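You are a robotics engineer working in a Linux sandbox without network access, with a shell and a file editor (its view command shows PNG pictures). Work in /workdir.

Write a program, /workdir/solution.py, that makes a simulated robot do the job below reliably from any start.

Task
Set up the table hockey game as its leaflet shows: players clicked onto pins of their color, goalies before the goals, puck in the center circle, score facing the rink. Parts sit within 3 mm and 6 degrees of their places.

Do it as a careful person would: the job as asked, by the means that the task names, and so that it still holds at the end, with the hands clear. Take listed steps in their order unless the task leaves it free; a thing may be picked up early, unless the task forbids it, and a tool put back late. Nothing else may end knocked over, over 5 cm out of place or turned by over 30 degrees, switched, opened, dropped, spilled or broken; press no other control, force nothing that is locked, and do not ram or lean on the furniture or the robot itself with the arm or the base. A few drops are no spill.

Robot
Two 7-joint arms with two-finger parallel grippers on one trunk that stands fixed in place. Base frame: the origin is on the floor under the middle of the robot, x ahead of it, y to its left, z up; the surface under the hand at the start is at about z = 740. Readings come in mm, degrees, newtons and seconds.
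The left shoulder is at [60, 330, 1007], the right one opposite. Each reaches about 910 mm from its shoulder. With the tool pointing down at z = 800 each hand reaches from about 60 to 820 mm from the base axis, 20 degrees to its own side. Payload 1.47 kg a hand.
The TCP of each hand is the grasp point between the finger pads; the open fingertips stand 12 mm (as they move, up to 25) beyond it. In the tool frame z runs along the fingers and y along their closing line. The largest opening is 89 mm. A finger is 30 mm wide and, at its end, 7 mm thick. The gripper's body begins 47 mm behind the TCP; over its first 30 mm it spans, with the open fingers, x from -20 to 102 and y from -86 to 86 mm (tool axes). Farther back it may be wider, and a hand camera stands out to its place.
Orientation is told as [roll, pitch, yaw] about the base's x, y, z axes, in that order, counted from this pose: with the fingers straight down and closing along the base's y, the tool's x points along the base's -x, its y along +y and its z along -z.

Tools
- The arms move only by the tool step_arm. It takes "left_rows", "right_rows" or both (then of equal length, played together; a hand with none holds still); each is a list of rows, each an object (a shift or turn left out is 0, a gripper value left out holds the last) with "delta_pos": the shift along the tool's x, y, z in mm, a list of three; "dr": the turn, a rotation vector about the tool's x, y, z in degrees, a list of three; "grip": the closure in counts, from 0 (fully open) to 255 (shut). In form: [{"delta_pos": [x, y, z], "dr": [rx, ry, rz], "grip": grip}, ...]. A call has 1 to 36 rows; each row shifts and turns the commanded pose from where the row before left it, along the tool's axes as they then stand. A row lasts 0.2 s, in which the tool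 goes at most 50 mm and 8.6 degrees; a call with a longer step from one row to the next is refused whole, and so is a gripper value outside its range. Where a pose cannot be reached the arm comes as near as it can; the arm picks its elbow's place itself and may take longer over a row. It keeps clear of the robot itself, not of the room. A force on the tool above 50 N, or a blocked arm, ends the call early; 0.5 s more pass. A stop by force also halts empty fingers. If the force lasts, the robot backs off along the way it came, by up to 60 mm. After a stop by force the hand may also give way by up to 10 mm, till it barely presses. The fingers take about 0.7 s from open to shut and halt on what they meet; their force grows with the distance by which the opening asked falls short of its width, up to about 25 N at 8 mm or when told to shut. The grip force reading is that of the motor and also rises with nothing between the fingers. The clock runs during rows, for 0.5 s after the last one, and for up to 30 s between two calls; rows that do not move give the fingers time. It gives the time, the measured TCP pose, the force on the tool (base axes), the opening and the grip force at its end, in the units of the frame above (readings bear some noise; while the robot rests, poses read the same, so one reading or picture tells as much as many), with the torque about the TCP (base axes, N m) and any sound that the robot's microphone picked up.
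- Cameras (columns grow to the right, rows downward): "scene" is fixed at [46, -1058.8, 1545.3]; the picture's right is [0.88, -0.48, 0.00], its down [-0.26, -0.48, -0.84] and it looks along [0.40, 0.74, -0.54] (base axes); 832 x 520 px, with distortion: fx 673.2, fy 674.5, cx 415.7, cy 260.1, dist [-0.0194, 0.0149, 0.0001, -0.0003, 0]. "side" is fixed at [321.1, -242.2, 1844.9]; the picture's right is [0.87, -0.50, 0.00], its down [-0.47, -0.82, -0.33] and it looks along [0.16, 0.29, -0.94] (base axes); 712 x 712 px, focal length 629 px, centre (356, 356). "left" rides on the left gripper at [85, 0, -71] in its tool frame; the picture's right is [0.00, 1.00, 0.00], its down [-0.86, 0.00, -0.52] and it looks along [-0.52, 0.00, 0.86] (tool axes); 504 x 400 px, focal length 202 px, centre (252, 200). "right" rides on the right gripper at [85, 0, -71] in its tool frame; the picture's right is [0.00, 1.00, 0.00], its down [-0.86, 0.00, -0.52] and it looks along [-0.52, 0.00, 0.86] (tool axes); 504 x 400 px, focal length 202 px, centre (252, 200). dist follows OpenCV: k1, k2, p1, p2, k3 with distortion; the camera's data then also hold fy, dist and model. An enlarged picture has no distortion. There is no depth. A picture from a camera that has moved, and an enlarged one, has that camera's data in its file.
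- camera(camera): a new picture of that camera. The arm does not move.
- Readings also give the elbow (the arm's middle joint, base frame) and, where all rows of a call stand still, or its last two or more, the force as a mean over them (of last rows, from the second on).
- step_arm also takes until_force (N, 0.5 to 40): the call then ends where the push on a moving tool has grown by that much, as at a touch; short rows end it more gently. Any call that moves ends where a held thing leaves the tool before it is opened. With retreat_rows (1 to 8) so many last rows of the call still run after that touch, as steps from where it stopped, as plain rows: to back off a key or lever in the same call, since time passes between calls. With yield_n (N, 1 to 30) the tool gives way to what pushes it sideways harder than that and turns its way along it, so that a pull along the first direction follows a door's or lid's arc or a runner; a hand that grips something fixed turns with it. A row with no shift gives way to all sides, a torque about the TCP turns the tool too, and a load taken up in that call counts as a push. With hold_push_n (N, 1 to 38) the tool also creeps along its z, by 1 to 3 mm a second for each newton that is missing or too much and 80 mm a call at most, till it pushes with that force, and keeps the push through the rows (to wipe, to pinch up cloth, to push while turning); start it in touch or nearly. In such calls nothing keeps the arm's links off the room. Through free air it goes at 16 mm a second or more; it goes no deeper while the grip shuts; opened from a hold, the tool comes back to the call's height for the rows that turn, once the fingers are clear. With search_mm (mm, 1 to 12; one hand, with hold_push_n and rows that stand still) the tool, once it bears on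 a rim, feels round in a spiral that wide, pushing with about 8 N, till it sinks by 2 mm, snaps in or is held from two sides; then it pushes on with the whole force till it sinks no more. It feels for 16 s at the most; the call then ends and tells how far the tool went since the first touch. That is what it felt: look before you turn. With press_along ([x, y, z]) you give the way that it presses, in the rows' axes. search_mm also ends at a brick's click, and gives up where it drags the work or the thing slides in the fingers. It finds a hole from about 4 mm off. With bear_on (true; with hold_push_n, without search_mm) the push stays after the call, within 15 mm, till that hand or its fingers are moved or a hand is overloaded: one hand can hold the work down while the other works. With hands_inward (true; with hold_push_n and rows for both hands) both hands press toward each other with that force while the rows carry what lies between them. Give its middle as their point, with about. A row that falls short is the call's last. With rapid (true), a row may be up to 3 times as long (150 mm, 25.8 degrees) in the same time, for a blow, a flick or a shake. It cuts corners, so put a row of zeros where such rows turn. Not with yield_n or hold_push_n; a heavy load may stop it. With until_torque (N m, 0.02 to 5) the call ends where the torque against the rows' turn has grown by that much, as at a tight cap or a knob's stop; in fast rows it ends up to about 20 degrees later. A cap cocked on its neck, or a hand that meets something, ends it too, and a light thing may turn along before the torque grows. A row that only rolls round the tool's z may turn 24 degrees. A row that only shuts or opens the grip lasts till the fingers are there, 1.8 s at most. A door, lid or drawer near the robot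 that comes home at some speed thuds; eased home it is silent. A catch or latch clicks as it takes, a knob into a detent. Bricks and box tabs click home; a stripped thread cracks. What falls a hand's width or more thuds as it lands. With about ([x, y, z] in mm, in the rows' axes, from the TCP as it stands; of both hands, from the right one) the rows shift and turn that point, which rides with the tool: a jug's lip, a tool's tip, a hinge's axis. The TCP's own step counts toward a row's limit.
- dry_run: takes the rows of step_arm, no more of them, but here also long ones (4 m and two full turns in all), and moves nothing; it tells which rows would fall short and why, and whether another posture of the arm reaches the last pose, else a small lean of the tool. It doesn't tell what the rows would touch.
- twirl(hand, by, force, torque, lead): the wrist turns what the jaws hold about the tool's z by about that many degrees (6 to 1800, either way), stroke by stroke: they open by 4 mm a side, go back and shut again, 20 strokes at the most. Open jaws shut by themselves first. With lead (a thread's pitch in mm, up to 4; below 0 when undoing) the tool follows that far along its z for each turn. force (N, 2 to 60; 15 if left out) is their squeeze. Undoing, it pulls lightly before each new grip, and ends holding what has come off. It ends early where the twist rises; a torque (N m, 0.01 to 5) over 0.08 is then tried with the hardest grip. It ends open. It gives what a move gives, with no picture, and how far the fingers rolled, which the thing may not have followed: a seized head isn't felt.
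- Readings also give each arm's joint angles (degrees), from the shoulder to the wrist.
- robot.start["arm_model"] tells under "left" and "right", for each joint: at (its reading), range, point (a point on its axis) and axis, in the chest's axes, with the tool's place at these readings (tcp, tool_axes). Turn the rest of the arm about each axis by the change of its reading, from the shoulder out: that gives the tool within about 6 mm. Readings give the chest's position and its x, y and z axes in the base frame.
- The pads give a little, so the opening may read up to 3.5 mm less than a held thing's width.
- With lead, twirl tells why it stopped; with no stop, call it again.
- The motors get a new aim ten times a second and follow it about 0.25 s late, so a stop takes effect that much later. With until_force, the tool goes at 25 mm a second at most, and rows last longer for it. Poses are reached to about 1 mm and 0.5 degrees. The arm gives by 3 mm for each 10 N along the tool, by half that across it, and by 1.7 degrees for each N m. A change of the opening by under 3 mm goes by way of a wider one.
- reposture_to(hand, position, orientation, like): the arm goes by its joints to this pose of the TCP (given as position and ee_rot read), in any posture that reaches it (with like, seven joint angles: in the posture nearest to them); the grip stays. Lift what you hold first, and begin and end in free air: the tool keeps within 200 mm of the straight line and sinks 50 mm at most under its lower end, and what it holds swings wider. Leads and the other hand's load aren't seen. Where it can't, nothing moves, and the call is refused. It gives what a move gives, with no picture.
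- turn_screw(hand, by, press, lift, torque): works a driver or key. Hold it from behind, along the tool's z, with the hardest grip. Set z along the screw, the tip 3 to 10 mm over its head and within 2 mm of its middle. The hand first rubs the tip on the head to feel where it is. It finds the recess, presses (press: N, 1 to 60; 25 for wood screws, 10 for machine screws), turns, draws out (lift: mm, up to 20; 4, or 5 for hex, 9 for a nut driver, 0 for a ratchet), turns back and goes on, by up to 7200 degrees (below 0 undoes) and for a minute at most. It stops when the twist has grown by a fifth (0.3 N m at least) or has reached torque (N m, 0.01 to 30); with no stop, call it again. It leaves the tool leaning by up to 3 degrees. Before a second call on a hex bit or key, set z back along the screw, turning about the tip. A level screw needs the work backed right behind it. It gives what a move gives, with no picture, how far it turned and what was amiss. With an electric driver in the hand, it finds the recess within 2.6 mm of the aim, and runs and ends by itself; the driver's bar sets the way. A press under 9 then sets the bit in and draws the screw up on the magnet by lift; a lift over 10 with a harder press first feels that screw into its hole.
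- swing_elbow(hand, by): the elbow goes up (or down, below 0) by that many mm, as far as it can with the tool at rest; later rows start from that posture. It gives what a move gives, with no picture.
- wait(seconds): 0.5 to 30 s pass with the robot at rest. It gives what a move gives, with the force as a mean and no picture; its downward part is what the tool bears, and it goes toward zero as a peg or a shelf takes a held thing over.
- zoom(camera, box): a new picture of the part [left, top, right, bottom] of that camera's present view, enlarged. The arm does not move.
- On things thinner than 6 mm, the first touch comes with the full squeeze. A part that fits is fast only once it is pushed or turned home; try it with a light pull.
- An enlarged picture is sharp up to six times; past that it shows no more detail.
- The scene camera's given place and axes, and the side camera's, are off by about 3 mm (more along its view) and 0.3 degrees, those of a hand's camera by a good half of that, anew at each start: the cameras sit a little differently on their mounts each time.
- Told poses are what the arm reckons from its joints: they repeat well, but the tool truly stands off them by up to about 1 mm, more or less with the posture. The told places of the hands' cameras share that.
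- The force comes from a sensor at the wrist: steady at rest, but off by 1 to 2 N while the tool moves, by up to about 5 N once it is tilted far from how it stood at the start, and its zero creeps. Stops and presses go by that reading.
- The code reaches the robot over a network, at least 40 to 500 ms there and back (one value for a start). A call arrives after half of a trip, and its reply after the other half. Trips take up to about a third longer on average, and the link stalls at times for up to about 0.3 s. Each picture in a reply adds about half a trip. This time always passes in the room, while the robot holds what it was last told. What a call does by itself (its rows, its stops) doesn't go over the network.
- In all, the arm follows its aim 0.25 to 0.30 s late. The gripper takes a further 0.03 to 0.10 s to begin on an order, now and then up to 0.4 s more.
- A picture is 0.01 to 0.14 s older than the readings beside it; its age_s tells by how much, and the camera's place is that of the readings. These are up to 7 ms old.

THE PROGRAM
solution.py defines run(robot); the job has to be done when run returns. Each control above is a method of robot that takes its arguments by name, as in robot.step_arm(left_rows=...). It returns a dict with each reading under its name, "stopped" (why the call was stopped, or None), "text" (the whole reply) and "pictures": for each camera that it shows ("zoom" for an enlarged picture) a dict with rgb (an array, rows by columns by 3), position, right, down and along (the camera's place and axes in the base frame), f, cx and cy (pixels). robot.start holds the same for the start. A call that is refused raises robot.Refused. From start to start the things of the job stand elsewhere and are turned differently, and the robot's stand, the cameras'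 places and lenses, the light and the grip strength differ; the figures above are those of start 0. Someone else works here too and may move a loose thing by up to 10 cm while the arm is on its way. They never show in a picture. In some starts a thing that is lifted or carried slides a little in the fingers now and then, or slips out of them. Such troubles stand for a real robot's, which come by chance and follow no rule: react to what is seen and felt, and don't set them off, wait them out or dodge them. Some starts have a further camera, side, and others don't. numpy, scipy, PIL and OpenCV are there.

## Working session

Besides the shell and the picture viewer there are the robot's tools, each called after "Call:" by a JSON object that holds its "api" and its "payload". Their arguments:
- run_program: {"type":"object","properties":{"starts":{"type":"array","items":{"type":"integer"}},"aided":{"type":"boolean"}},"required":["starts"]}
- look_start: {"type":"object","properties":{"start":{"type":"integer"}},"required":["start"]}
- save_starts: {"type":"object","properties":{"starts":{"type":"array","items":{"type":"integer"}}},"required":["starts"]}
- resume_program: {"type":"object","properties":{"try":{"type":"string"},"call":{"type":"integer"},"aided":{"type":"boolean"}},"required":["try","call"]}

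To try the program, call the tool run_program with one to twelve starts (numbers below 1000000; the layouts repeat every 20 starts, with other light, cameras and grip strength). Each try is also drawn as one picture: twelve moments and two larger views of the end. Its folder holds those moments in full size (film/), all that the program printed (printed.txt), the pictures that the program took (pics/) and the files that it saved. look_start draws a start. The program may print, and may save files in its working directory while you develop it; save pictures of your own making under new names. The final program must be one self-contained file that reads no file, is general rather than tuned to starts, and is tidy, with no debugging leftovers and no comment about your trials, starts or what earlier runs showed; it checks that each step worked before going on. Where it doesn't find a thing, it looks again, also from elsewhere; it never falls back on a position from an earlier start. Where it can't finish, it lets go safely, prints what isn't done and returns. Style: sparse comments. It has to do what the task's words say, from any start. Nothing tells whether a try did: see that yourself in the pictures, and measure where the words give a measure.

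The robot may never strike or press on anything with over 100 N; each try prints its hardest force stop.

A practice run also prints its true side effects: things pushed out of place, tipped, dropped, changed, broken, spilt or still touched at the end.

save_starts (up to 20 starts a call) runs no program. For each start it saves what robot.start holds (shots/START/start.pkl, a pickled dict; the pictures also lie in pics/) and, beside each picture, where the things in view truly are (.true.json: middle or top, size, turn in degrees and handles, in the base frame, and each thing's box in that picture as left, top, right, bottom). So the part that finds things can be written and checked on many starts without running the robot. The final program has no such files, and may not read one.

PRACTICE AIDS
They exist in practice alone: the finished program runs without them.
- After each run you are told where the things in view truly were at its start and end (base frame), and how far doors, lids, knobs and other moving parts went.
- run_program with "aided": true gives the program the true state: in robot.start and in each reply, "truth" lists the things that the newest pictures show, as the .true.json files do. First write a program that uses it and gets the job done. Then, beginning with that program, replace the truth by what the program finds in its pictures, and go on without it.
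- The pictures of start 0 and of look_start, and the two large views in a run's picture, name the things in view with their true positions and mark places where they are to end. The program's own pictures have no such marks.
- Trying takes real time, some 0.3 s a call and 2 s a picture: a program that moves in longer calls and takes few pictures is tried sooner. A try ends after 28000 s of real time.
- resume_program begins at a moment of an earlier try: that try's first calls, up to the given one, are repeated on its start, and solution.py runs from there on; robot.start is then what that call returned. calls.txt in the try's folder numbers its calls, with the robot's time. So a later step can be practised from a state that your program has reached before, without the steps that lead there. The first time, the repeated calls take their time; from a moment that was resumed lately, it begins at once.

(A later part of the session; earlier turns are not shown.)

View /workdir/runs/022_start27/film.png

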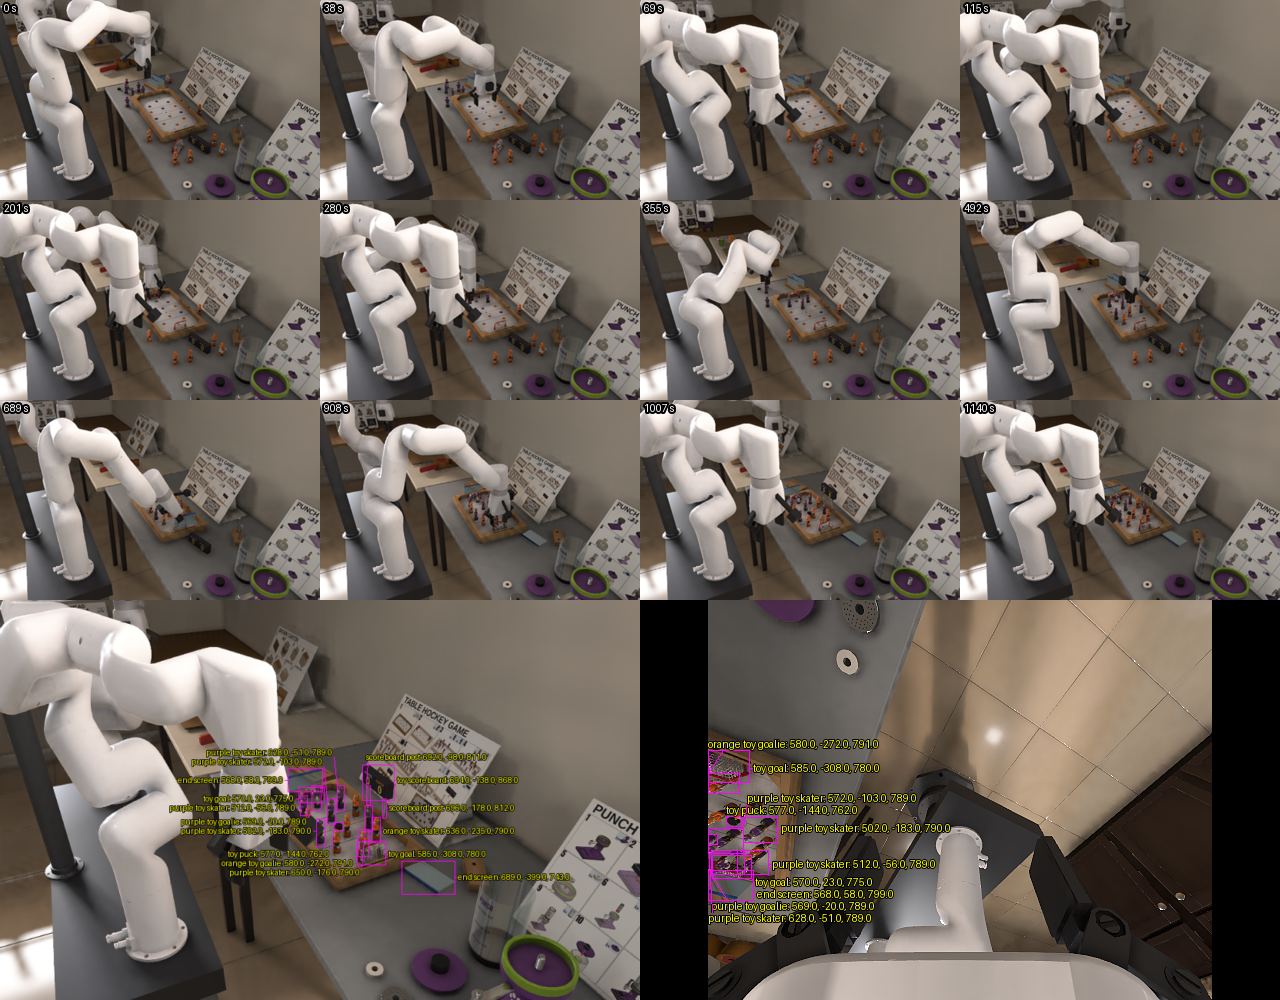

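```bash
cd /workdir; ls; wc -l src/*.py dev/*; cat src/40_arm.py
```

```text
dev
my
pics
runs
shots
solution.py
src
start0
    81 src/10_geom.py
   122 src/20_solids.py
    85 src/25_models.py
   253 src/30_view.py
   151 src/40_arm.py
   161 src/50_scene.py
   241 src/60_plan.py
   317 src/70_job.py
     1 dev/RK.pkl
     3 dev/a.txt
     3 dev/b.txt
    13 dev/b1.py
    10 dev/bias.py
     5 dev/build.py
    14 dev/c1.py
    23 dev/col.py
    23 dev/d1.py
    34 dev/d2.py
    14 dev/d3.py
    13 dev/d4.py
     8 dev/d5.py
    23 dev/d6.py
    99 dev/exp1.py
    28 dev/exp2.py
    41 dev/exp3.py
    10 dev/f1.py
    43 dev/fig1.py
     3 dev/figP.pkl
    15 dev/g1.py
    39 dev/goal1.py
    18 dev/hand1.py
    74 dev/hook.py
    11 dev/lay0.pkl
    11 dev/lay10.pkl
     9 dev/lay14.pkl
    13 dev/lay16.pkl
     4 dev/lay3.pkl
    11 dev/lay4.pkl
     9 dev/lay8.pkl
    74 dev/lib.py
    13 dev/m1.py
    11 dev/m2.py
    33 dev/p1.py
    25 dev/p2.py
    49 dev/rest1.py
    22 dev/rink1.py
    33 dev/rink2.py
     4 dev/s0.py
    18 dev/s1.py
    21 dev/s2.py
    17 dev/s3.py
    18 dev/sum.py
     5 dev/t1.py
     3 dev/tr.sh
    10 dev/tt.py
     9 dev/v1.py
  2401 total
# ---------------------------------------------------------------- arms

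DOWN = np.diag([-1.0, 1.0, -1.0])
SIDES = {'left': 1, 'right': -1}


def tool_pose(position, yaw, pitch=0.0):
    return frame(position, turn(Z * yaw) @ turn(Y * pitch) @ DOWN)


def swing_and_twist(T):
    axis = np.cross(Z, -T[:3, 2])
    swing = unit(axis) * math.degrees(math.atan2(norm(axis), -T[2, 2]))
    return swing, heading((turn(-swing) @ T[:3, :3] @ DOWN)[:, 0])


def cross(a, b):
    return np.array([a[1] * b[2] - a[2] * b[1], a[2] * b[0] - a[0] * b[2], a[0] * b[1] - a[1] * b[0]])


class Arm:
    def __init__(self, robot, side):
        self.robot, self.side, self.sign = robot, side, SIDES[side]
        self.shoulder = np.array([60, 330 * self.sign, 1007.0])
        self.camera = Camera()
        self.read(robot.start)
        self.aim, self.clicked, self.failures = self.pose, False, []
        self.load = self.held = None  # the part in the hand, and its pose in the tool's frame
        self.home = tool_pose((210, 590 * self.sign, 1080), -120 * self.sign)

    def read(self, reply):
        def value(name):
            return reply[f'{self.side}_{name}']
        self.pose = frame(value('position'), Rotation.from_euler('xyz', value('ee_rot'), degrees=True).as_matrix() @ DOWN)
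        self.joints, self.opening = np.array(value('joint angles')), value('grip_width')
        self.force = np.array(value('contact_force'))
        return reply

    def posture(self, T):
        """The joint angles with the elbow straight up, and the wrist's distance from the shoulder."""
        upper, fore = 297.67, 351.16
        z = T[:3, 2]
        flange = T[:3, 3] - self.shoulder - 246.8 * z
        out = flange * (1, 1, 0)
        out = unit(out - z * (out @ z))
        for _ in range(6):
            wrist = flange - 76 * out
            span, azimuth = math.hypot(*wrist), math.atan2(wrist[1], wrist[0])
            bend = math.acos(max(-1, min(1, (span ** 2 - upper ** 2 - fore ** 2) / (2 * upper * fore))))
            j2 = (math.atan2(math.hypot(*wrist[:2]), wrist[2]) - 0.1773
                  - math.atan2(fore * math.sin(bend), upper + fore * math.cos(bend)))
            j4 = bend + 0.3998
            level = np.array([math.cos(azimuth), math.sin(azimuth), 0])
            forearm, across = level * math.sin(j2 + j4) + Z * math.cos(j2 + j4), cross(Z, level)
            hinge = unit(cross(forearm, z))
            hinge *= math.copysign(1, hinge @ across)
            out = unit(out + cross(z, hinge))
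        j5 = math.atan2(cross(across, hinge) @ forearm, across @ hinge)
        j6 = math.atan2(cross(forearm, z) @ hinge, forearm @ z)
        j7 = math.atan2(cross(out, T[:3, 0]) @ z, out @ T[:3, 0])
        s = -self.sign
        return np.degrees([s * azimuth, j2, 0, j4, s * j5, j6, s * j7]), span

    def slack(self, T):
        """How far inside the arm's reach a pose lies; below 0 it is outside."""
        joints, span = self.posture(T)
        other = norm((apply(T, [(0, 0, 0), (0, 0, -250)]) - self.shoulder * (1, -1, 1))[:, :2], axis=1).min()
        return min(642 - span, span - 140, other - 270, 3 * (165 - abs(joints[6])), 3 * (65 - abs(joints[4])))

    def at_height(self, T, z):
        """The pose at another height, drawn toward the shoulder as far as the reach demands."""
        T = shifted(T, Z * (z - T[2, 3]))
        while self.posture(T)[1] > 640 and norm((self.shoulder - T[:3, 3])[:2]) > 100:
            T = shifted(T, 4 * unit((self.shoulder - T[:3, 3]) * (1, 1, 0)))
        return T

    def bearing(self, T):
        return heading(T[:3, 3] - self.shoulder)

    def between(self, A, B, shares):
        """Poses on the straight way from A to B, turning the way round that the last joint allows."""
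        (swing_a, twist_a), (swing_b, twist_b) = swing_and_twist(A), swing_and_twist(B)
        roll = self.bearing(B) - self.bearing(A) + self.sign * (self.posture(B)[0][6] - self.posture(A)[0][6])
        roll += wrap(twist_b - twist_a - roll)
        return [frame(A[:3, 3] + s * (B - A)[:3, 3], turn(swing_a + s * (swing_b - swing_a))
                      @ turn(Z * (twist_a + s * roll)) @ DOWN) for s in shares]

    def rows(self, poses, speed):
        rows, last = [], self.aim
        for pose in poses:
            probe = [last] + self.between(last, pose, np.arange(1, 9) / 8)
            need = 8 * max(max(norm(d[:3]) / speed, norm(d[3:]) / 42) for d in map(offset, probe, probe[1:]))
            count = math.ceil(need * 5 * 1.3 + 0.01)
            t = np.arange(1, count + 1) / count
            for T in self.between(last, pose, 0.4 * t + 0.6 * t * t * (3 - 2 * t)):
                step = inv(last) @ T
                rows.append({'delta_pos': step[:3, 3].tolist(), 'dr': turn_of(step[:3, :3]).tolist()})
                last = T
        return rows

    def play(self, rows, **options):
        reply = self.read(self.robot.step_arm(**{f'{self.side}_rows': rows}, **options))
        for sound in re.findall(r'snap|click|pop', ' '.join(re.findall(r'heard:.*', reply['text']))):
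            self.clicked = sound != 'pop'
        if reply['stopped'] or 'commanded pose' in reply['text']:
            self.aim = self.pose
        return not reply['stopped']

    def move(self, *poses, speed=240, opening=None, **options):
        """Goes through the poses; tells whether the last was reached."""
        for way in (poses, poses[-1:]):
            rows = self.rows(way, speed)
            if opening is not None:
                rows[0]['grip'] = self.counts(opening)
            if not all(self.play(rows[i:i + 36], **options) for i in range(0, len(rows), 36)):
                return False
            miss = offset(self.pose, way[-1])
            self.aim = nudged(way[-1], miss * (0.5 if norm(miss) < 2 else 1))
            if norm(miss) < 3 or options:
                return True
        return False

    @staticmethod
    def counts(opening):
        return int(np.interp(opening, [0, 8, 18.9, 36.7, 54.1, 72.1, 88.7], [255, 230, 200, 150, 100, 50, 0]))

    def grip(self, opening):
        self.play([{'grip': self.counts(opening)}])

    def drift(self):
        """How far the wrist's joints have wandered from where the plans expect them."""
        return abs(self.joints - self.posture(self.pose)[0])[[4, 6]].max()

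    def repose(self, T):
        angles = Rotation.from_matrix(T[:3, :3] @ DOWN).as_euler('xyz', degrees=True)
        self.read(self.robot.reposture_to(hand=self.side, position=T[:3, 3].tolist(), orientation=angles.tolist(),
                                          like=self.posture(T)[0].tolist()))
        self.aim = self.pose

    def zoom(self, corners):
        picture = self.robot.zoom(camera=self.side, box=[round(c) for c in corners])['pictures']['zoom']
        return View(picture, self.camera, self.pose, Model(hand_solids(self.opening), 50))

    def look(self, points, margin=0, most=3):
        """A picture enlarged about some points in the room, with a margin in mm."""
        size, local = np.array([504, 400]), apply(inv(self.pose @ LENS), points)
        depth = np.maximum(local[:, 2:], 20)
        low, high = [pick(size / 2 + 201.5 * (local[:, :2] + s * margin) / depth, 0) for s, pick in ((-1, np.min), (1, np.max))]
        half = size / 2 * np.clip(max((high - low) / size), 1 / most, 1)
        middle = np.clip((low + high) / 2, half, size - half)
        return self.zoom([*(middle - half), *(middle + half)])
```

```bash
cd /workdir; cat src/70_job.py
```

```text
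# ---------------------------------------------------------------- the job

# x and y from the rink's centre and the tool's yaw, for the left hand; the right one's are mirrored
CALIBRATION = [(-30, 70, 260, 90), (-40, 60, 140, 260), (-20, 40, 120, 180), (-40, 70, 140, 90)]
SURVEY = [(-90, 40, 90), (90, 100, 90), (-90, 190, 90), (120, 250, 90), (-90, 340, 90), (120, 400, 90),
          (60, 500, 90), (150, 400, 260), (-70, 400, 260)]
EMPTY = 2.5  # shut fingers that are closer than this hold nothing


class Setback(Exception):
    """Something did not go as planned; the things about a point have to be looked at anew."""

    def __init__(self, why, point):
        super().__init__(why)
        self.point = point


def calibrate(rink, views, camera):
    """Fits the rink's pose together with the camera's mount; the white ice gives the colour cast."""
    def misses(x):
        camera.mount = x[6:]
        for view in views:
            view.align()
        T = nudged(rink, x[:6])
        return np.concatenate([((v.project(apply(T, p)) - uv) * n).sum(1) for v, (p, uv, n, _) in seen])
    ice = apply(rink, grid(np.arange(-170, 171, 10), np.arange(-85, 86, 10), [FLOOR]).reshape(-1, 3))
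    camera.tint = np.median(np.concatenate([sample(np.dstack(v.chroma()), v.project(ice[v.sees(ice)]))
                                            for v in views]), 0)
    x, prior = np.zeros(12), np.r_[9, 9, 0.3, 0.01, 0.01, 2, 1.5, 1.5, 4, 0.2, 0.2, 0.2]
    for reach in (7, 4, 2, 1.2, 1):
        seen = [(v, e) for v in views if (e := v.edges(RINK.model, nudged(rink, x[:6]), reach))]
        x = solve(misses, 0.2 * np.concatenate([e[3] for _, e in seen]), x, prior, 0.6 * reach)
        misses(x)
    return nudged(rink, x[:6])


class Job:
    def __init__(self, robot):
        self.arms = [Arm(robot, side) for side in ('right', 'left')]
        self.scene = None
        self.steps = []

    # ------------------------------------------------------------ getting about

    def travel(self, arm, goal, opening=None):
        if arm is not self.arms[0]:
            self.park()
            self.arms.reverse()
        solids = hand_solids(max(opening or 0, arm.opening))
        if arm.load:
            kind = arm.load.kind
            solids.append((BOX, 'none', apply(arm.held, kind.middle), arm.held[:3, :3] @ kind.hull.axes[0]))
        return arm.move(*Room(self.scene, arm.load).route(arm, goal, Model(solids, 50)), opening=opening)

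    def park(self):
        arm = self.arms[0]
        self.travel(arm, arm.home)
        if abs(arm.joints[2]) > 15:
            arm.repose(arm.home)

    def rise(self, arm, by, speed=120, **options):
        """Goes straight up as far as the reach allows, and then inward."""
        return arm.move(arm.at_height(arm.aim, arm.aim[2, 3] + min(by, 45)), arm.at_height(arm.aim, arm.aim[2, 3] + by),
                        speed=speed, **options)

    # ------------------------------------------------------------ looking

    def find_rink(self):
        arm, views = self.arms[0], []
        for x, y in ((450, -200), (450, 0), (350, 150), (600, -400)):
            arm.move(tool_pose((x, y, HIGH), -90))
            views.append(arm.zoom((0, 0, 504, 400)))
            for guess in seek(RINK.model, RINK.stand, views, (500, 0), 350, 360, 5)[:1] if len(views) > 1 else ():
                score, rink = recognise((RINK,), guess, views)
                if score > RINK.mark:
                    return rink.pose

    def overview(self, arm, x, y, yaw):
        arm.move(arm.at_height(arm.aim, HIGH), arm.at_height(tool_pose((x, y, HIGH), yaw), HIGH))
        return [arm.zoom((0, 0, 252, 200)), arm.zoom((252, 0, 504, 200))]

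    def survey(self, arm, shift=0):
        x0, y0 = self.scene.rink.pose[:2, 3]
        self.travel(arm, arm.at_height(tool_pose((x0, y0, HIGH), 90 * arm.sign), HIGH), 89)
        return [view for x, y, yaw in SURVEY
                for view in self.overview(arm, x0 + x + shift, y0 + (y - shift) * arm.sign, yaw * arm.sign)]

    def begin(self):
        for arm in self.arms:
            arm.move(arm.at_height(arm.aim, 1080), tool_pose((300, 400 * arm.sign, 1080), 90 * arm.sign), opening=89)
            arm.repose(arm.home)
        rink = self.find_rink()
        if rink is None:
            return False
        self.scene, views = Scene(rink), []
        for arm in list(self.arms):
            close = []
            for x, y, z, yaw in CALIBRATION:
                pose = tool_pose(rink[:3, 3] + (x, y * arm.sign, z), yaw * arm.sign)
                self.travel(arm, arm.at_height(pose, pose[2, 3]))
                close.append(arm.look([arm.pose[:3, 3] + 30 * arm.pose[:3, 0] - Z * (z - FLOOR)], most=1.4))
            rink = self.scene.rink.pose = calibrate(rink, close, arm.camera)
            views += self.survey(arm)
        self.scene.find(views, rink[:3, 3], 510)
        self.steps = leaflet_steps(rink)
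        return True

    def look_about(self, point):
        """Brings the things about a point up to date."""
        arm = min(self.arms, key=lambda a: norm(a.shoulder - point) - 150 * (a is self.arms[0]))
        x, y = np.clip(point[0], FRONT + 100, 900), point[1]
        self.travel(arm, arm.at_height(tool_pose((x, y, HIGH), 90 * arm.sign), HIGH), 89)
        views = [view for dx, dy, yaw in ((-70, 10, 90), (70, 70, 90), (0, -40, 260))
                 for view in self.overview(arm, x + dx, y + dy * arm.sign, yaw * arm.sign)]
        self.scene.refresh(views, point, 160)

    def search(self, shift):
        self.scene.refresh([view for arm in list(self.arms) for view in self.survey(arm, shift)],
                           self.scene.rink.pose[:3, 3], 560)

    def confirm(self, move):
        """Looks at the part from close by; tells whether the plan still holds."""
        arm, thing = move.arm, move.thing
        tool = thing.pose @ move.grip.entry
        if arm.drift() > 30:
            self.park()
        if not self.travel(arm, arm.at_height(tool, tool[2, 3] + 70), move.openings[0]):
            raise Setback(f'the arm did not get to the {thing.kind.name}', thing.middle())
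        view = arm.look(thing.cloud(), 15)
        kinds = lookalikes(thing.kind) if thing.pose[2, 3] < TABLE + 1 else (thing.kind,)  # pads don't show on the ice
        turns = (0,) if thing.kind is BOARD else None  # nor does the score from above
        score, seen = recognise(kinds, thing.pose, [view], self.scene.blockers(thing), turns)
        if score < 0.65 * thing.kind.mark:
            self.scene.things.remove(thing)
            raise Setback(f'the {thing.kind.name} is not where it was', thing.middle())
        change = offset(seen.pose, thing.pose)
        same = seen.kind is thing.kind and norm(change[:3]) < 3 and norm(change[3:]) < 8
        thing.kind, thing.pose = seen.kind, seen.pose
        return same

    def measure_load(self, arm, view):
        """The pose of the part in the hand."""
        kind, pose = arm.load.kind, view.tool @ arm.held
        pivot = tool_pose(view.tool[:3, 3], heading(view.tool[:3, 1]) - 90)
        prior = (2, 1.5, 0.4, 2, 3, 8) if kind in FIGURES else (2, 0.3, 0.4, 0.3, 3, 0.5 * bool(kind.turns))
        others = self.scene.blockers(Thing(kind, pose), arm.load)
        return fit(kind.model, pose, [view], prior, others=others, pivot=pivot)[0]

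    def measure_rink(self, view, point, part):
        """How the rink about a point is displaced in a view; half of that is taken as its true shift."""
        scene = self.scene
        others = [(thing.kind.model, thing.pose) for thing in scene.things + [part] if thing.place or thing is part]
        rink, _ = fit(RINK.model, scene.rink.pose, [view], (2, 2, 0.4, 0, 0, 0.2), (3.5, 1.5, 0.8), others, frame(point))
        change = rink @ inv(scene.rink.pose)
        half = nudged(scene.rink.pose, offset(rink, scene.rink.pose) * (0.5, 0.5, 0, 0, 0, 0.5)) @ inv(scene.rink.pose)
        for item in [scene.rink, *(thing for thing in scene.things if thing.place), *sum(self.steps, [])]:
            item.pose = half @ item.pose
        return change

    # ------------------------------------------------------------ handling

    def take(self, move):
        arm, thing, grip = move.arm, move.thing, move.grip
        tool = thing.pose @ grip.entry
        arm.move(shifted(tool, 45 * unit(Z - tool[2, 1] * tool[:3, 1])), speed=120, opening=move.openings[0])
        if arm.move(tool, speed=25, until_force=4):
            arm.grip(0)
            if -7.5 < arm.opening - grip.width < 5 and arm.opening > EMPTY:
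                squared = arm.opening < (grip.width + grip.span) / 2
                arm.load, arm.held, thing.place = thing, inv(grip.pose if squared else grip.entry), None
                return self.check_hold(arm, self.rise(arm, 45, 60))
            arm.grip(move.openings[0])
        self.rise(arm, 70)
        raise Setback(f'the {thing.kind.name} could not be gripped', thing.middle())

    def check_hold(self, arm, moved):
        """Passes on whether a move with a part went through, unless the part is gone."""
        if not moved:
            arm.grip(0)
        if arm.opening < EMPTY:
            thing, arm.load = arm.load, None
            self.scene.things.remove(thing)
            raise Setback(f'the {thing.kind.name} slipped out', arm.pose[:3, 3])
        return moved

    def seat(self, arm, place, tool):
        """Lowers the part till it sits; tells whether it does."""
        def push(force, aside=0):
            goal = shifted(arm.aim, aside + Z * (tool[2, 3] - 10 - arm.aim[2, 3]))
            return not arm.move(goal, speed=18, until_force=force)

        def short():
            return -np.inf if arm.clicked else arm.pose[2, 3] - tool[2, 3]
        arm.clicked, rim = False, place.depth
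        arm.move(shifted(tool, Z * (rim + 14)), speed=40)
        unloaded = arm.force
        if not push(12 if rim else 3):
            return False
        if short() > rim + 2.5:  # the part has slid down in the fingers
            arm.held = inv(arm.pose) @ shifted(arm.pose @ arm.held, Z * (rim - short()))
            return False
        if not rim:
            return True
        if short() > rim - 2.5:
            push(12)
        if short() > rim - 2.5:
            arm.play([{}] * 4, hold_push_n=15, search_mm=4, press_along=(-arm.aim[2, :3]).tolist())
        if (-np.inf if place.kind in FIGURES else 2.5) < short() < rim - 2.5:
            push(18, np.clip(0.2 * (arm.force - unloaded), -1.5, 1.5) * (1, 1, 0))
        return arm.clicked if place.kind in FIGURES else short() < rim - 2.5

    def put(self, move):
        """Brings the part to a place and lets go of it there; tells whether it could."""
        arm, thing, place, kind = move.arm, move.thing, move.place, move.thing.kind
        target, turned = move.target, inv(place.pose) @ move.target
        for _ in range(4):
            if not self.check_hold(arm, self.travel(arm, shifted(target, Z * (place.depth + 16)) @ inv(arm.held))):
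                break
            view = arm.look(np.r_[apply(arm.pose @ arm.held, kind.cloud), [target[:3, 3]]], 25, 2.2)
            pose = self.measure_load(arm, view)
            if place.final:
                target = place.pose @ turned
                target = self.measure_rink(view, target[:3, 3], Thing(kind, pose)) @ target
            if self.check_hold(arm, self.seat(arm, place, target @ inv(pose) @ view.tool)):
                arm.grip(move.openings[1])
                arm.load, thing.pose = None, place.pose @ turned
                self.rise(arm, 70)
                return True
            arm.move(shifted(arm.aim, Z * (place.depth + 10)), speed=60)
        arm.failures.append(target @ inv(arm.held))
        return False

    def verify(self, move):
        """Looks whether the part stands where it was put."""
        arm, thing, kind = move.arm, move.thing, move.thing.kind
        view = arm.look(thing.cloud(), 20)
        pose, share = fit(kind.model, thing.pose, [view], (3, 3, 0.3, 0.3, 0.3, 6 * bool(kind.turns)),
                          others=self.scene.blockers(thing))
        if share < 0.5 * kind.mark:
            raise Setback(f'the {kind.name} does not stand where it was put', thing.middle())
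        if move.place.final and (arm.clicked or kind not in FIGURES):
            if thing.stands_at(inv(self.measure_rink(view, pose[:3, 3], thing)) @ pose):
                thing.place = move.place
                return
        thing.pose = pose

    def let_go(self, arm):
        """Lowers the part on to whatever is under it and leaves it there."""
        arm.move(shifted(arm.aim, Z * (TABLE - arm.aim[2, 3])), speed=20, until_force=3)
        arm.grip(arm.opening + 10)
        self.scene.things.remove(arm.load)
        arm.load = None
        self.rise(arm, 70)

    def carry_out(self, move):
        arm = move.arm
        self.take(move)
        for way in chain([move], Planner(self.scene, self.arms, move.thing).ways_out(arm)):
            if self.put(way):
                return self.verify(way)
        self.let_go(arm)
        raise Setback(f'the {move.thing.kind.name} had to be left', arm.pose[:3, 3])

    # ------------------------------------------------------------ the steps

    def open_places(self, step):
        return [place for place in step if all(thing.place is not place for thing in self.scene.things)]

    def work_on(self, step):
        """Fills the places of one step of the leaflet; tells whether that worked."""
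        searches = [-40, 40]
        for _ in range(10 + 3 * len(step)):
            places = self.open_places(step)
            if not places:
                return True
            things = [thing for thing in self.scene.all(*{place.kind for place in places}) if not thing.place]
            lost = searches and any(self.scene.lacking(lookalikes(place.kind)) for place in places)
            move = next_move(self.scene, self.arms, things, places) if things and not lost else NO_MOVE
            if move.arm:
                self.attempt(move)
            elif searches:
                self.search(searches.pop())
            else:
                break
        return False

    def attempt(self, move):
        try:
            if self.confirm(move):
                self.carry_out(move)
        except Setback as setback:
            print(f'Looking again: {setback}.')
            move.arm.failures.append(move.thing.pose @ move.grip.entry)
            self.look_about(setback.point)

    def finish(self):
        """Goes through the steps till a last look over the rink finds all in place."""
        for _ in range(3):
            if not all(map(self.work_on, self.steps)):
                return
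            for end in (self.arms[0].sign, self.arms[1].sign):
                self.look_about(apply(self.scene.rink.pose, (-90 * end, 20, 0)))
            if not any(map(self.open_places, self.steps)):
                return


def run(robot):
    job = Job(robot)
    if not job.begin():
        print('Not done: the rink was not found.')
        return
    job.finish()
    job.park()
    left = [place.kind.name for step in job.steps for place in job.open_places(step)]
    print('Not done: ' + ', '.join(left) if left else 'The game is set up.')
```

```bash
cd /workdir; cat src/60_plan.py
```

```text
# ---------------------------------------------------------------- grips and plans

class Grip:
    """A way to hold a part, with the fingertips that deep past a point of it.

    The tool may come rolled to one side; the flat sides of the part then square up to the pads.
    """

    def __init__(self, cloud, point, depth, spin, pitch, cost, roll=0, firm=True):
        def centred(tool):
            corner = apply(tool, list(product((-15.5, 15.5), (-roll * 3.5, roll * 3.5), [depth])))[:, 2].min()
            tool = shifted(tool, Z * max(2 - corner, 0))
            x, y, z = apply(inv(tool), cloud).T
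            y = y[(abs(x) < 15) & (z < depth)]
            return tool @ frame((0, (y.min() + y.max()) / 2, depth - finger_tip(np.ptp(y)))), np.ptp(y)
        tool = tool_pose(point, spin, pitch)
        self.pose, self.width = centred(tool)
        self.entry, self.span = centred(tool @ frame(R=turn(X * roll)))
        self.cost, self.firm = cost + max(pitch / 10, -pitch / 7) + abs(roll) / 2, firm


@cache
def grips(kind):
    """The grips of a part, best first. Only firm ones can press it home."""
    cloud, around = kind.model.cloud(1.5), range(0, 360, 30)
    pitches, rolls = (0, -10, 10, -20, 20, -30, 30), (0, -5, 5, -10, 10)
    if kind in FIGURES:
        cloud = cloud[abs(cloud[:, 0]) < 13.6]  # the pads bear on the elbows
        found = [Grip(cloud, (0, -1, 41), 10 if kind in GOALIE.values() else 16, spin + off, pitch, abs(off) / 8)
                 for spin, off, pitch in product((90, 270), (0, -15, 15, -30, 30), pitches)]
        found += [Grip(cloud, (0, 0, 59), 5, spin, pitch, 5, firm=False) for spin, pitch in product(around, pitches)]
    elif kind is GOAL:
        found = [Grip(cloud, (x, 0, 25), 11, spin, pitch, abs(x) / 5, roll)
                 for x, spin, pitch, roll in product((0, -7, 7), (0, 180), pitches, rolls)]
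    elif kind is BOARD:
        found = [Grip(cloud, (x, 0, 33), 14, spin, pitch, abs(x) / 15, roll)
                 for x, spin, pitch, roll in product((0, -20, 20, -40, 40), (0, 180), pitches, rolls)]
    elif kind is SCREEN:
        found = [Grip(cloud, (x, 0, 54), 11, spin, pitch, abs(x) / 10)
                 for x, spin, pitch in product((0, -30, 30), (0, 180), pitches)]
    elif kind is POST:
        found = [Grip(cloud, (0, 0, 80), 13, spin, pitch, 0) for spin, pitch in product(around, pitches)]
    else:
        found = [Grip(cloud, (0, 0, 6), 4, spin, pitch, abs(pitch) / 5) for spin, pitch in product(around, pitches[:5])]
    return sorted(found, key=lambda grip: grip.cost)


class Place:
    """Where a part is set down, that deep over pins or into a hole; the leaflet's places are final."""

    def __init__(self, kind, pose, depth=0, final=False):
        self.kind, self.pose, self.depth, self.final = kind, pose, depth, final

    def poses(self):
        turns = range(0, 360, 30) if not self.kind.turns else (0, 180) if self.kind is SCREEN else (0,)
        return [self.pose @ upright(0, 0, 0, yaw) for yaw in turns]


def leaflet_steps(rink):
    def place(kind, depth, *where):
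        return Place(kind, rink @ upright(*where), depth, True)
    ends = (-1, 1)
    return [[place(GOAL, 8, s * GOAL_LINE, 0, FLOOR, 90 + 90 * s) for s in ends],
            *([place((SKATER if i else GOALIE)[team], 8, s * x, y, FLOOR) for i, (x, y) in enumerate(PINS)]
              for team, s in TEAMS.items()),
            [place(PUCK, 0, 0, 0, FLOOR)],
            [place(SCREEN, 14, s * SLOT, 0, BOARDS - 14, 90) for s in ends],
            [place(POST, 20, s * HOLE[0], HOLE[1], BOARDS - 20) for s in ends],
            [place(BOARD, 16, 0, HOLE[1], BOARDS + 64)]]


Move = namedtuple('Move', 'cost arm grip thing place target openings', defaults=[None] * 6)
NO_MOVE = Move(np.inf)


@cache
def hand(opening):
    return Model(hand_solids(opening), 50)


class Room:
    """The free space among the things, but for some that are to be moved."""

    def __init__(self, scene, *but):
        things = [thing for thing in scene.things if thing not in but]
        self.points = np.concatenate([thing.cloud() for thing in things])
        self.doubt = np.concatenate([np.full(len(t.kind.cloud), DOUBT.get(t.kind, 0)) for t in things])
        self.tree = cKDTree(self.points)

    def clearance(self, body, pose):
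        centres, radii = apply(pose, body.centre), norm(body.axes, axis=(1, 2)) + 25
        near = np.unique(np.concatenate(self.tree.query_ball_point(centres, radii))).astype(int)
        return np.min(body.distance(apply(inv(pose), self.points[near])) - self.doubt[near], initial=25)

    def opening(self, tool, width, gaps):
        """The opening that leaves most room on both sides of the fingers: that room, the opening."""
        best = -np.inf, None
        for gap in gaps:
            if gap > best[0]:
                opening = round(min(width + 2 * gap, 88))
                best = max(best, (min(gap, self.clearance(hand(opening), tool)), opening))
        return best

    def route(self, arm, goal, body):
        """The lowest way to a pose that keeps the body clear, or else the clearest."""
        def lack(A, B, need):
            d = offset(A, B)
            poses = arm.between(A, B, np.linspace(0, 1, 2 + int(norm(d[:3]) / 15 + norm(d[3:]) / 5)))
            return max(max(need - self.clearance(body, T), -arm.slack(T) - 3) for T in poses)
        start, ways = arm.aim, []
        needs = [min(self.clearance(body, T) - 1, 14) for T in (start, goal)]
        low = max(start[2, 3], goal[2, 3])
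        for height in np.arange(low, max(low, HIGH) + 31, 15):
            up, over = arm.at_height(start, height), arm.at_height(goal, height)
            ways.append((max(lack(start, up, needs[0]), lack(up, over, 14), lack(over, goal, needs[1])), [up, over, goal]))
            if ways[-1][0] <= 0:
                break
        return min(ways, key=lambda way: way[0])[1]


class Planner:
    """Plans the moves of one part, as if some other things were gone."""

    def __init__(self, scene, arms, thing, *gone):
        self.scene, self.arms, self.thing, self.room = scene, arms, thing, Room(scene, thing, *gone)
        self.known = {}

    def access(self, arm, tool, width, taking):
        """The cost of having the tool at a pose, and the opening to come or to leave with."""
        key = arm, taking, round(width), np.round(tool, 2).tobytes()
            slack, room, opening = min(arm.slack(tool), arm.slack(shifted(tool, Z * 45))), 0, None
            if slack > 0:
                room, opening = self.room.opening(tool, width, (8, 5, 3) if taking else (5, 3.5, 2))
            spare = room - (2 if taking else 1)
            cost = 3 * ramp(-slack, -25, 0) + 6 * ramp(-spare, -4 if taking else -2, 0) ** 2
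            cost += sum(4 * math.exp(-(norm(offset(tool, T)) / 25) ** 2) for T in arm.failures)
            self.known[key] = cost if spare >= 0 else np.inf, opening

    def direct(self, place, start=None, limit=np.inf):
        """The best single move of the part to a place."""
        best, targets = Move(limit), place.poses()
        start = self.thing.pose if start is None else start
        for grip, arm in product(grips(self.thing.kind), self.arms) if place.kind is self.thing.kind else ():
            if grip.cost < best.cost and (grip.firm or not place.final):
                take, wide = self.access(arm, start @ grip.entry, grip.span, True)
                for target in targets:
                    if grip.cost + take < best.cost:
                        put, narrow = self.access(arm, target @ grip.pose, grip.width, False)
                        cost = grip.cost + take + put + 0.2 * (arm is not self.arms[0])
                        if cost < best.cost:
                            best = Move(cost, arm, grip, self.thing, place, target, (wide, narrow))
        return best if best.arm else NO_MOVE

    def spots(self, ice=True):
        """Free spots for setting the part down, roomy and central ones first; each with its possible turns."""
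        kind, rink, taken = self.thing.kind, self.scene.rink.pose, [self.thing.pose]
        corners = np.array(list(product(*zip(kind.cloud.min(0), kind.cloud.max(0)))))

        def free(pose):
            x, y, _ = abs(apply(inv(rink), apply(pose, corners)).T)
            if pose[2, 3] > TABLE + 1:
                held_up = ice and x.max() < 192 and y.max() < 107
            else:
                held_up = self.scene.on_table(apply(pose, corners))
            return held_up and self.room.clearance(kind.hull, pose) > 6

        def merit(pose):
            return norm((pose - rink)[:2, 3]) / 15 - min(self.room.tree.query(apply(pose, Z * 15))[0], kind.radius + 30)
        poses = [rink @ upright(x, y, FLOOR * (abs(x) < 210 and abs(y) < 125))
                 for x, y in product(range(-352, 353, 22), range(-220, 221, 22))]
        for pose in sorted(poses, key=merit) if kind not in HELD_BY else ():
            if len(taken) < 12 and all(norm((pose - other)[:2, 3]) > 60 for other in taken):
                turns = [pose @ upright(0, 0, 0, yaw) @ frame(-kind.middle * (1, 1, 0))
                         for yaw in range(0, 360 if kind.turns else 1, 30)]
                if stops := [Place(kind, T) for T in turns if free(T)]:
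                    taken.append(pose)
                    yield stops

    def detour(self, places, limit=np.inf):
        """The first of two moves that set the part down on the way, for another grip or the other hand."""
        best = Move(limit - 4)
        for stops in self.spots():
            for stop in stops:
                first = self.direct(stop, limit=best.cost)
                for place in places if first.arm else ():
                    cost = first.cost + self.direct(place, stop.pose, best.cost - first.cost).cost
                    if cost < best.cost:
                        best = first._replace(cost=cost)
            if best.arm:
                return best._replace(cost=best.cost + 4)
        return NO_MOVE

    def ways_out(self, arm):
        """Moves that set the part down as it is held: on a free spot, or where it came from."""
        origin = Place(self.thing.kind, self.thing.pose, SUNK.get(self.thing.kind, 0))
        for stops in chain(islice(self.spots(), 4), [[origin]]):
            options = [(*self.access(arm, stop.pose @ inv(arm.held), arm.opening + 3, False), stop) for stop in stops]
            cost, opening, stop = min(options, key=lambda option: option[0])
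            if cost < np.inf:
                yield Move(cost, arm, None, self.thing, stop, stop.pose, (None, opening))

    def any_move(self, places):
        return min((self.direct(place) for place in places), key=cost_of).arm or self.detour(places).arm


def cost_of(move):
    return move.cost


def next_move(scene, arms, things, places):
    """Shares the places out among the parts and gives the easiest move; arms[0] is the one at work."""
    planners = [Planner(scene, arms, thing) for thing in things]
    moves = [[planner.direct(place) for place in places] for planner in planners]
    pairs = zip(*linear_sum_assignment([[min(move.cost, 30) for move in row] for row in moves]))
    best = min((moves[i][j] for i, j in pairs), key=cost_of)
    for planner in planners if best.cost > 8 else ():
        best = min(best, planner.detour(places, best.cost), key=cost_of)
    return best if best.arm else making_way(scene, arms, things, places)


def making_way(scene, arms, things, places):
    """A move of another part that frees one of these: on to an open place of its kind, or aside."""
    for thing, other in product(things, scene.things):
        if other.place and other.kind is thing.kind and Planner(scene, arms, thing, other).any_move([other.place]):
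            move = min(map(Planner(scene, arms, other).direct, places), key=cost_of)
            if move.arm:
                return move
    loose = [thing for thing in scene.all(*PARTS) if not thing.place]
    for thing in things:
        for other in sorted(loose, key=thing.gap)[1:5]:
            if Planner(scene, arms, thing, other).any_move(places):
                planner = Planner(scene, arms, other)
                for stops in planner.spots(ice=False):
                    move = min(map(planner.direct, stops), key=cost_of)
                    if move.arm and norm((move.target - thing.pose)[:2, 3]) > 110 + other.kind.radius:
                        return move
    return NO_MOVE
```

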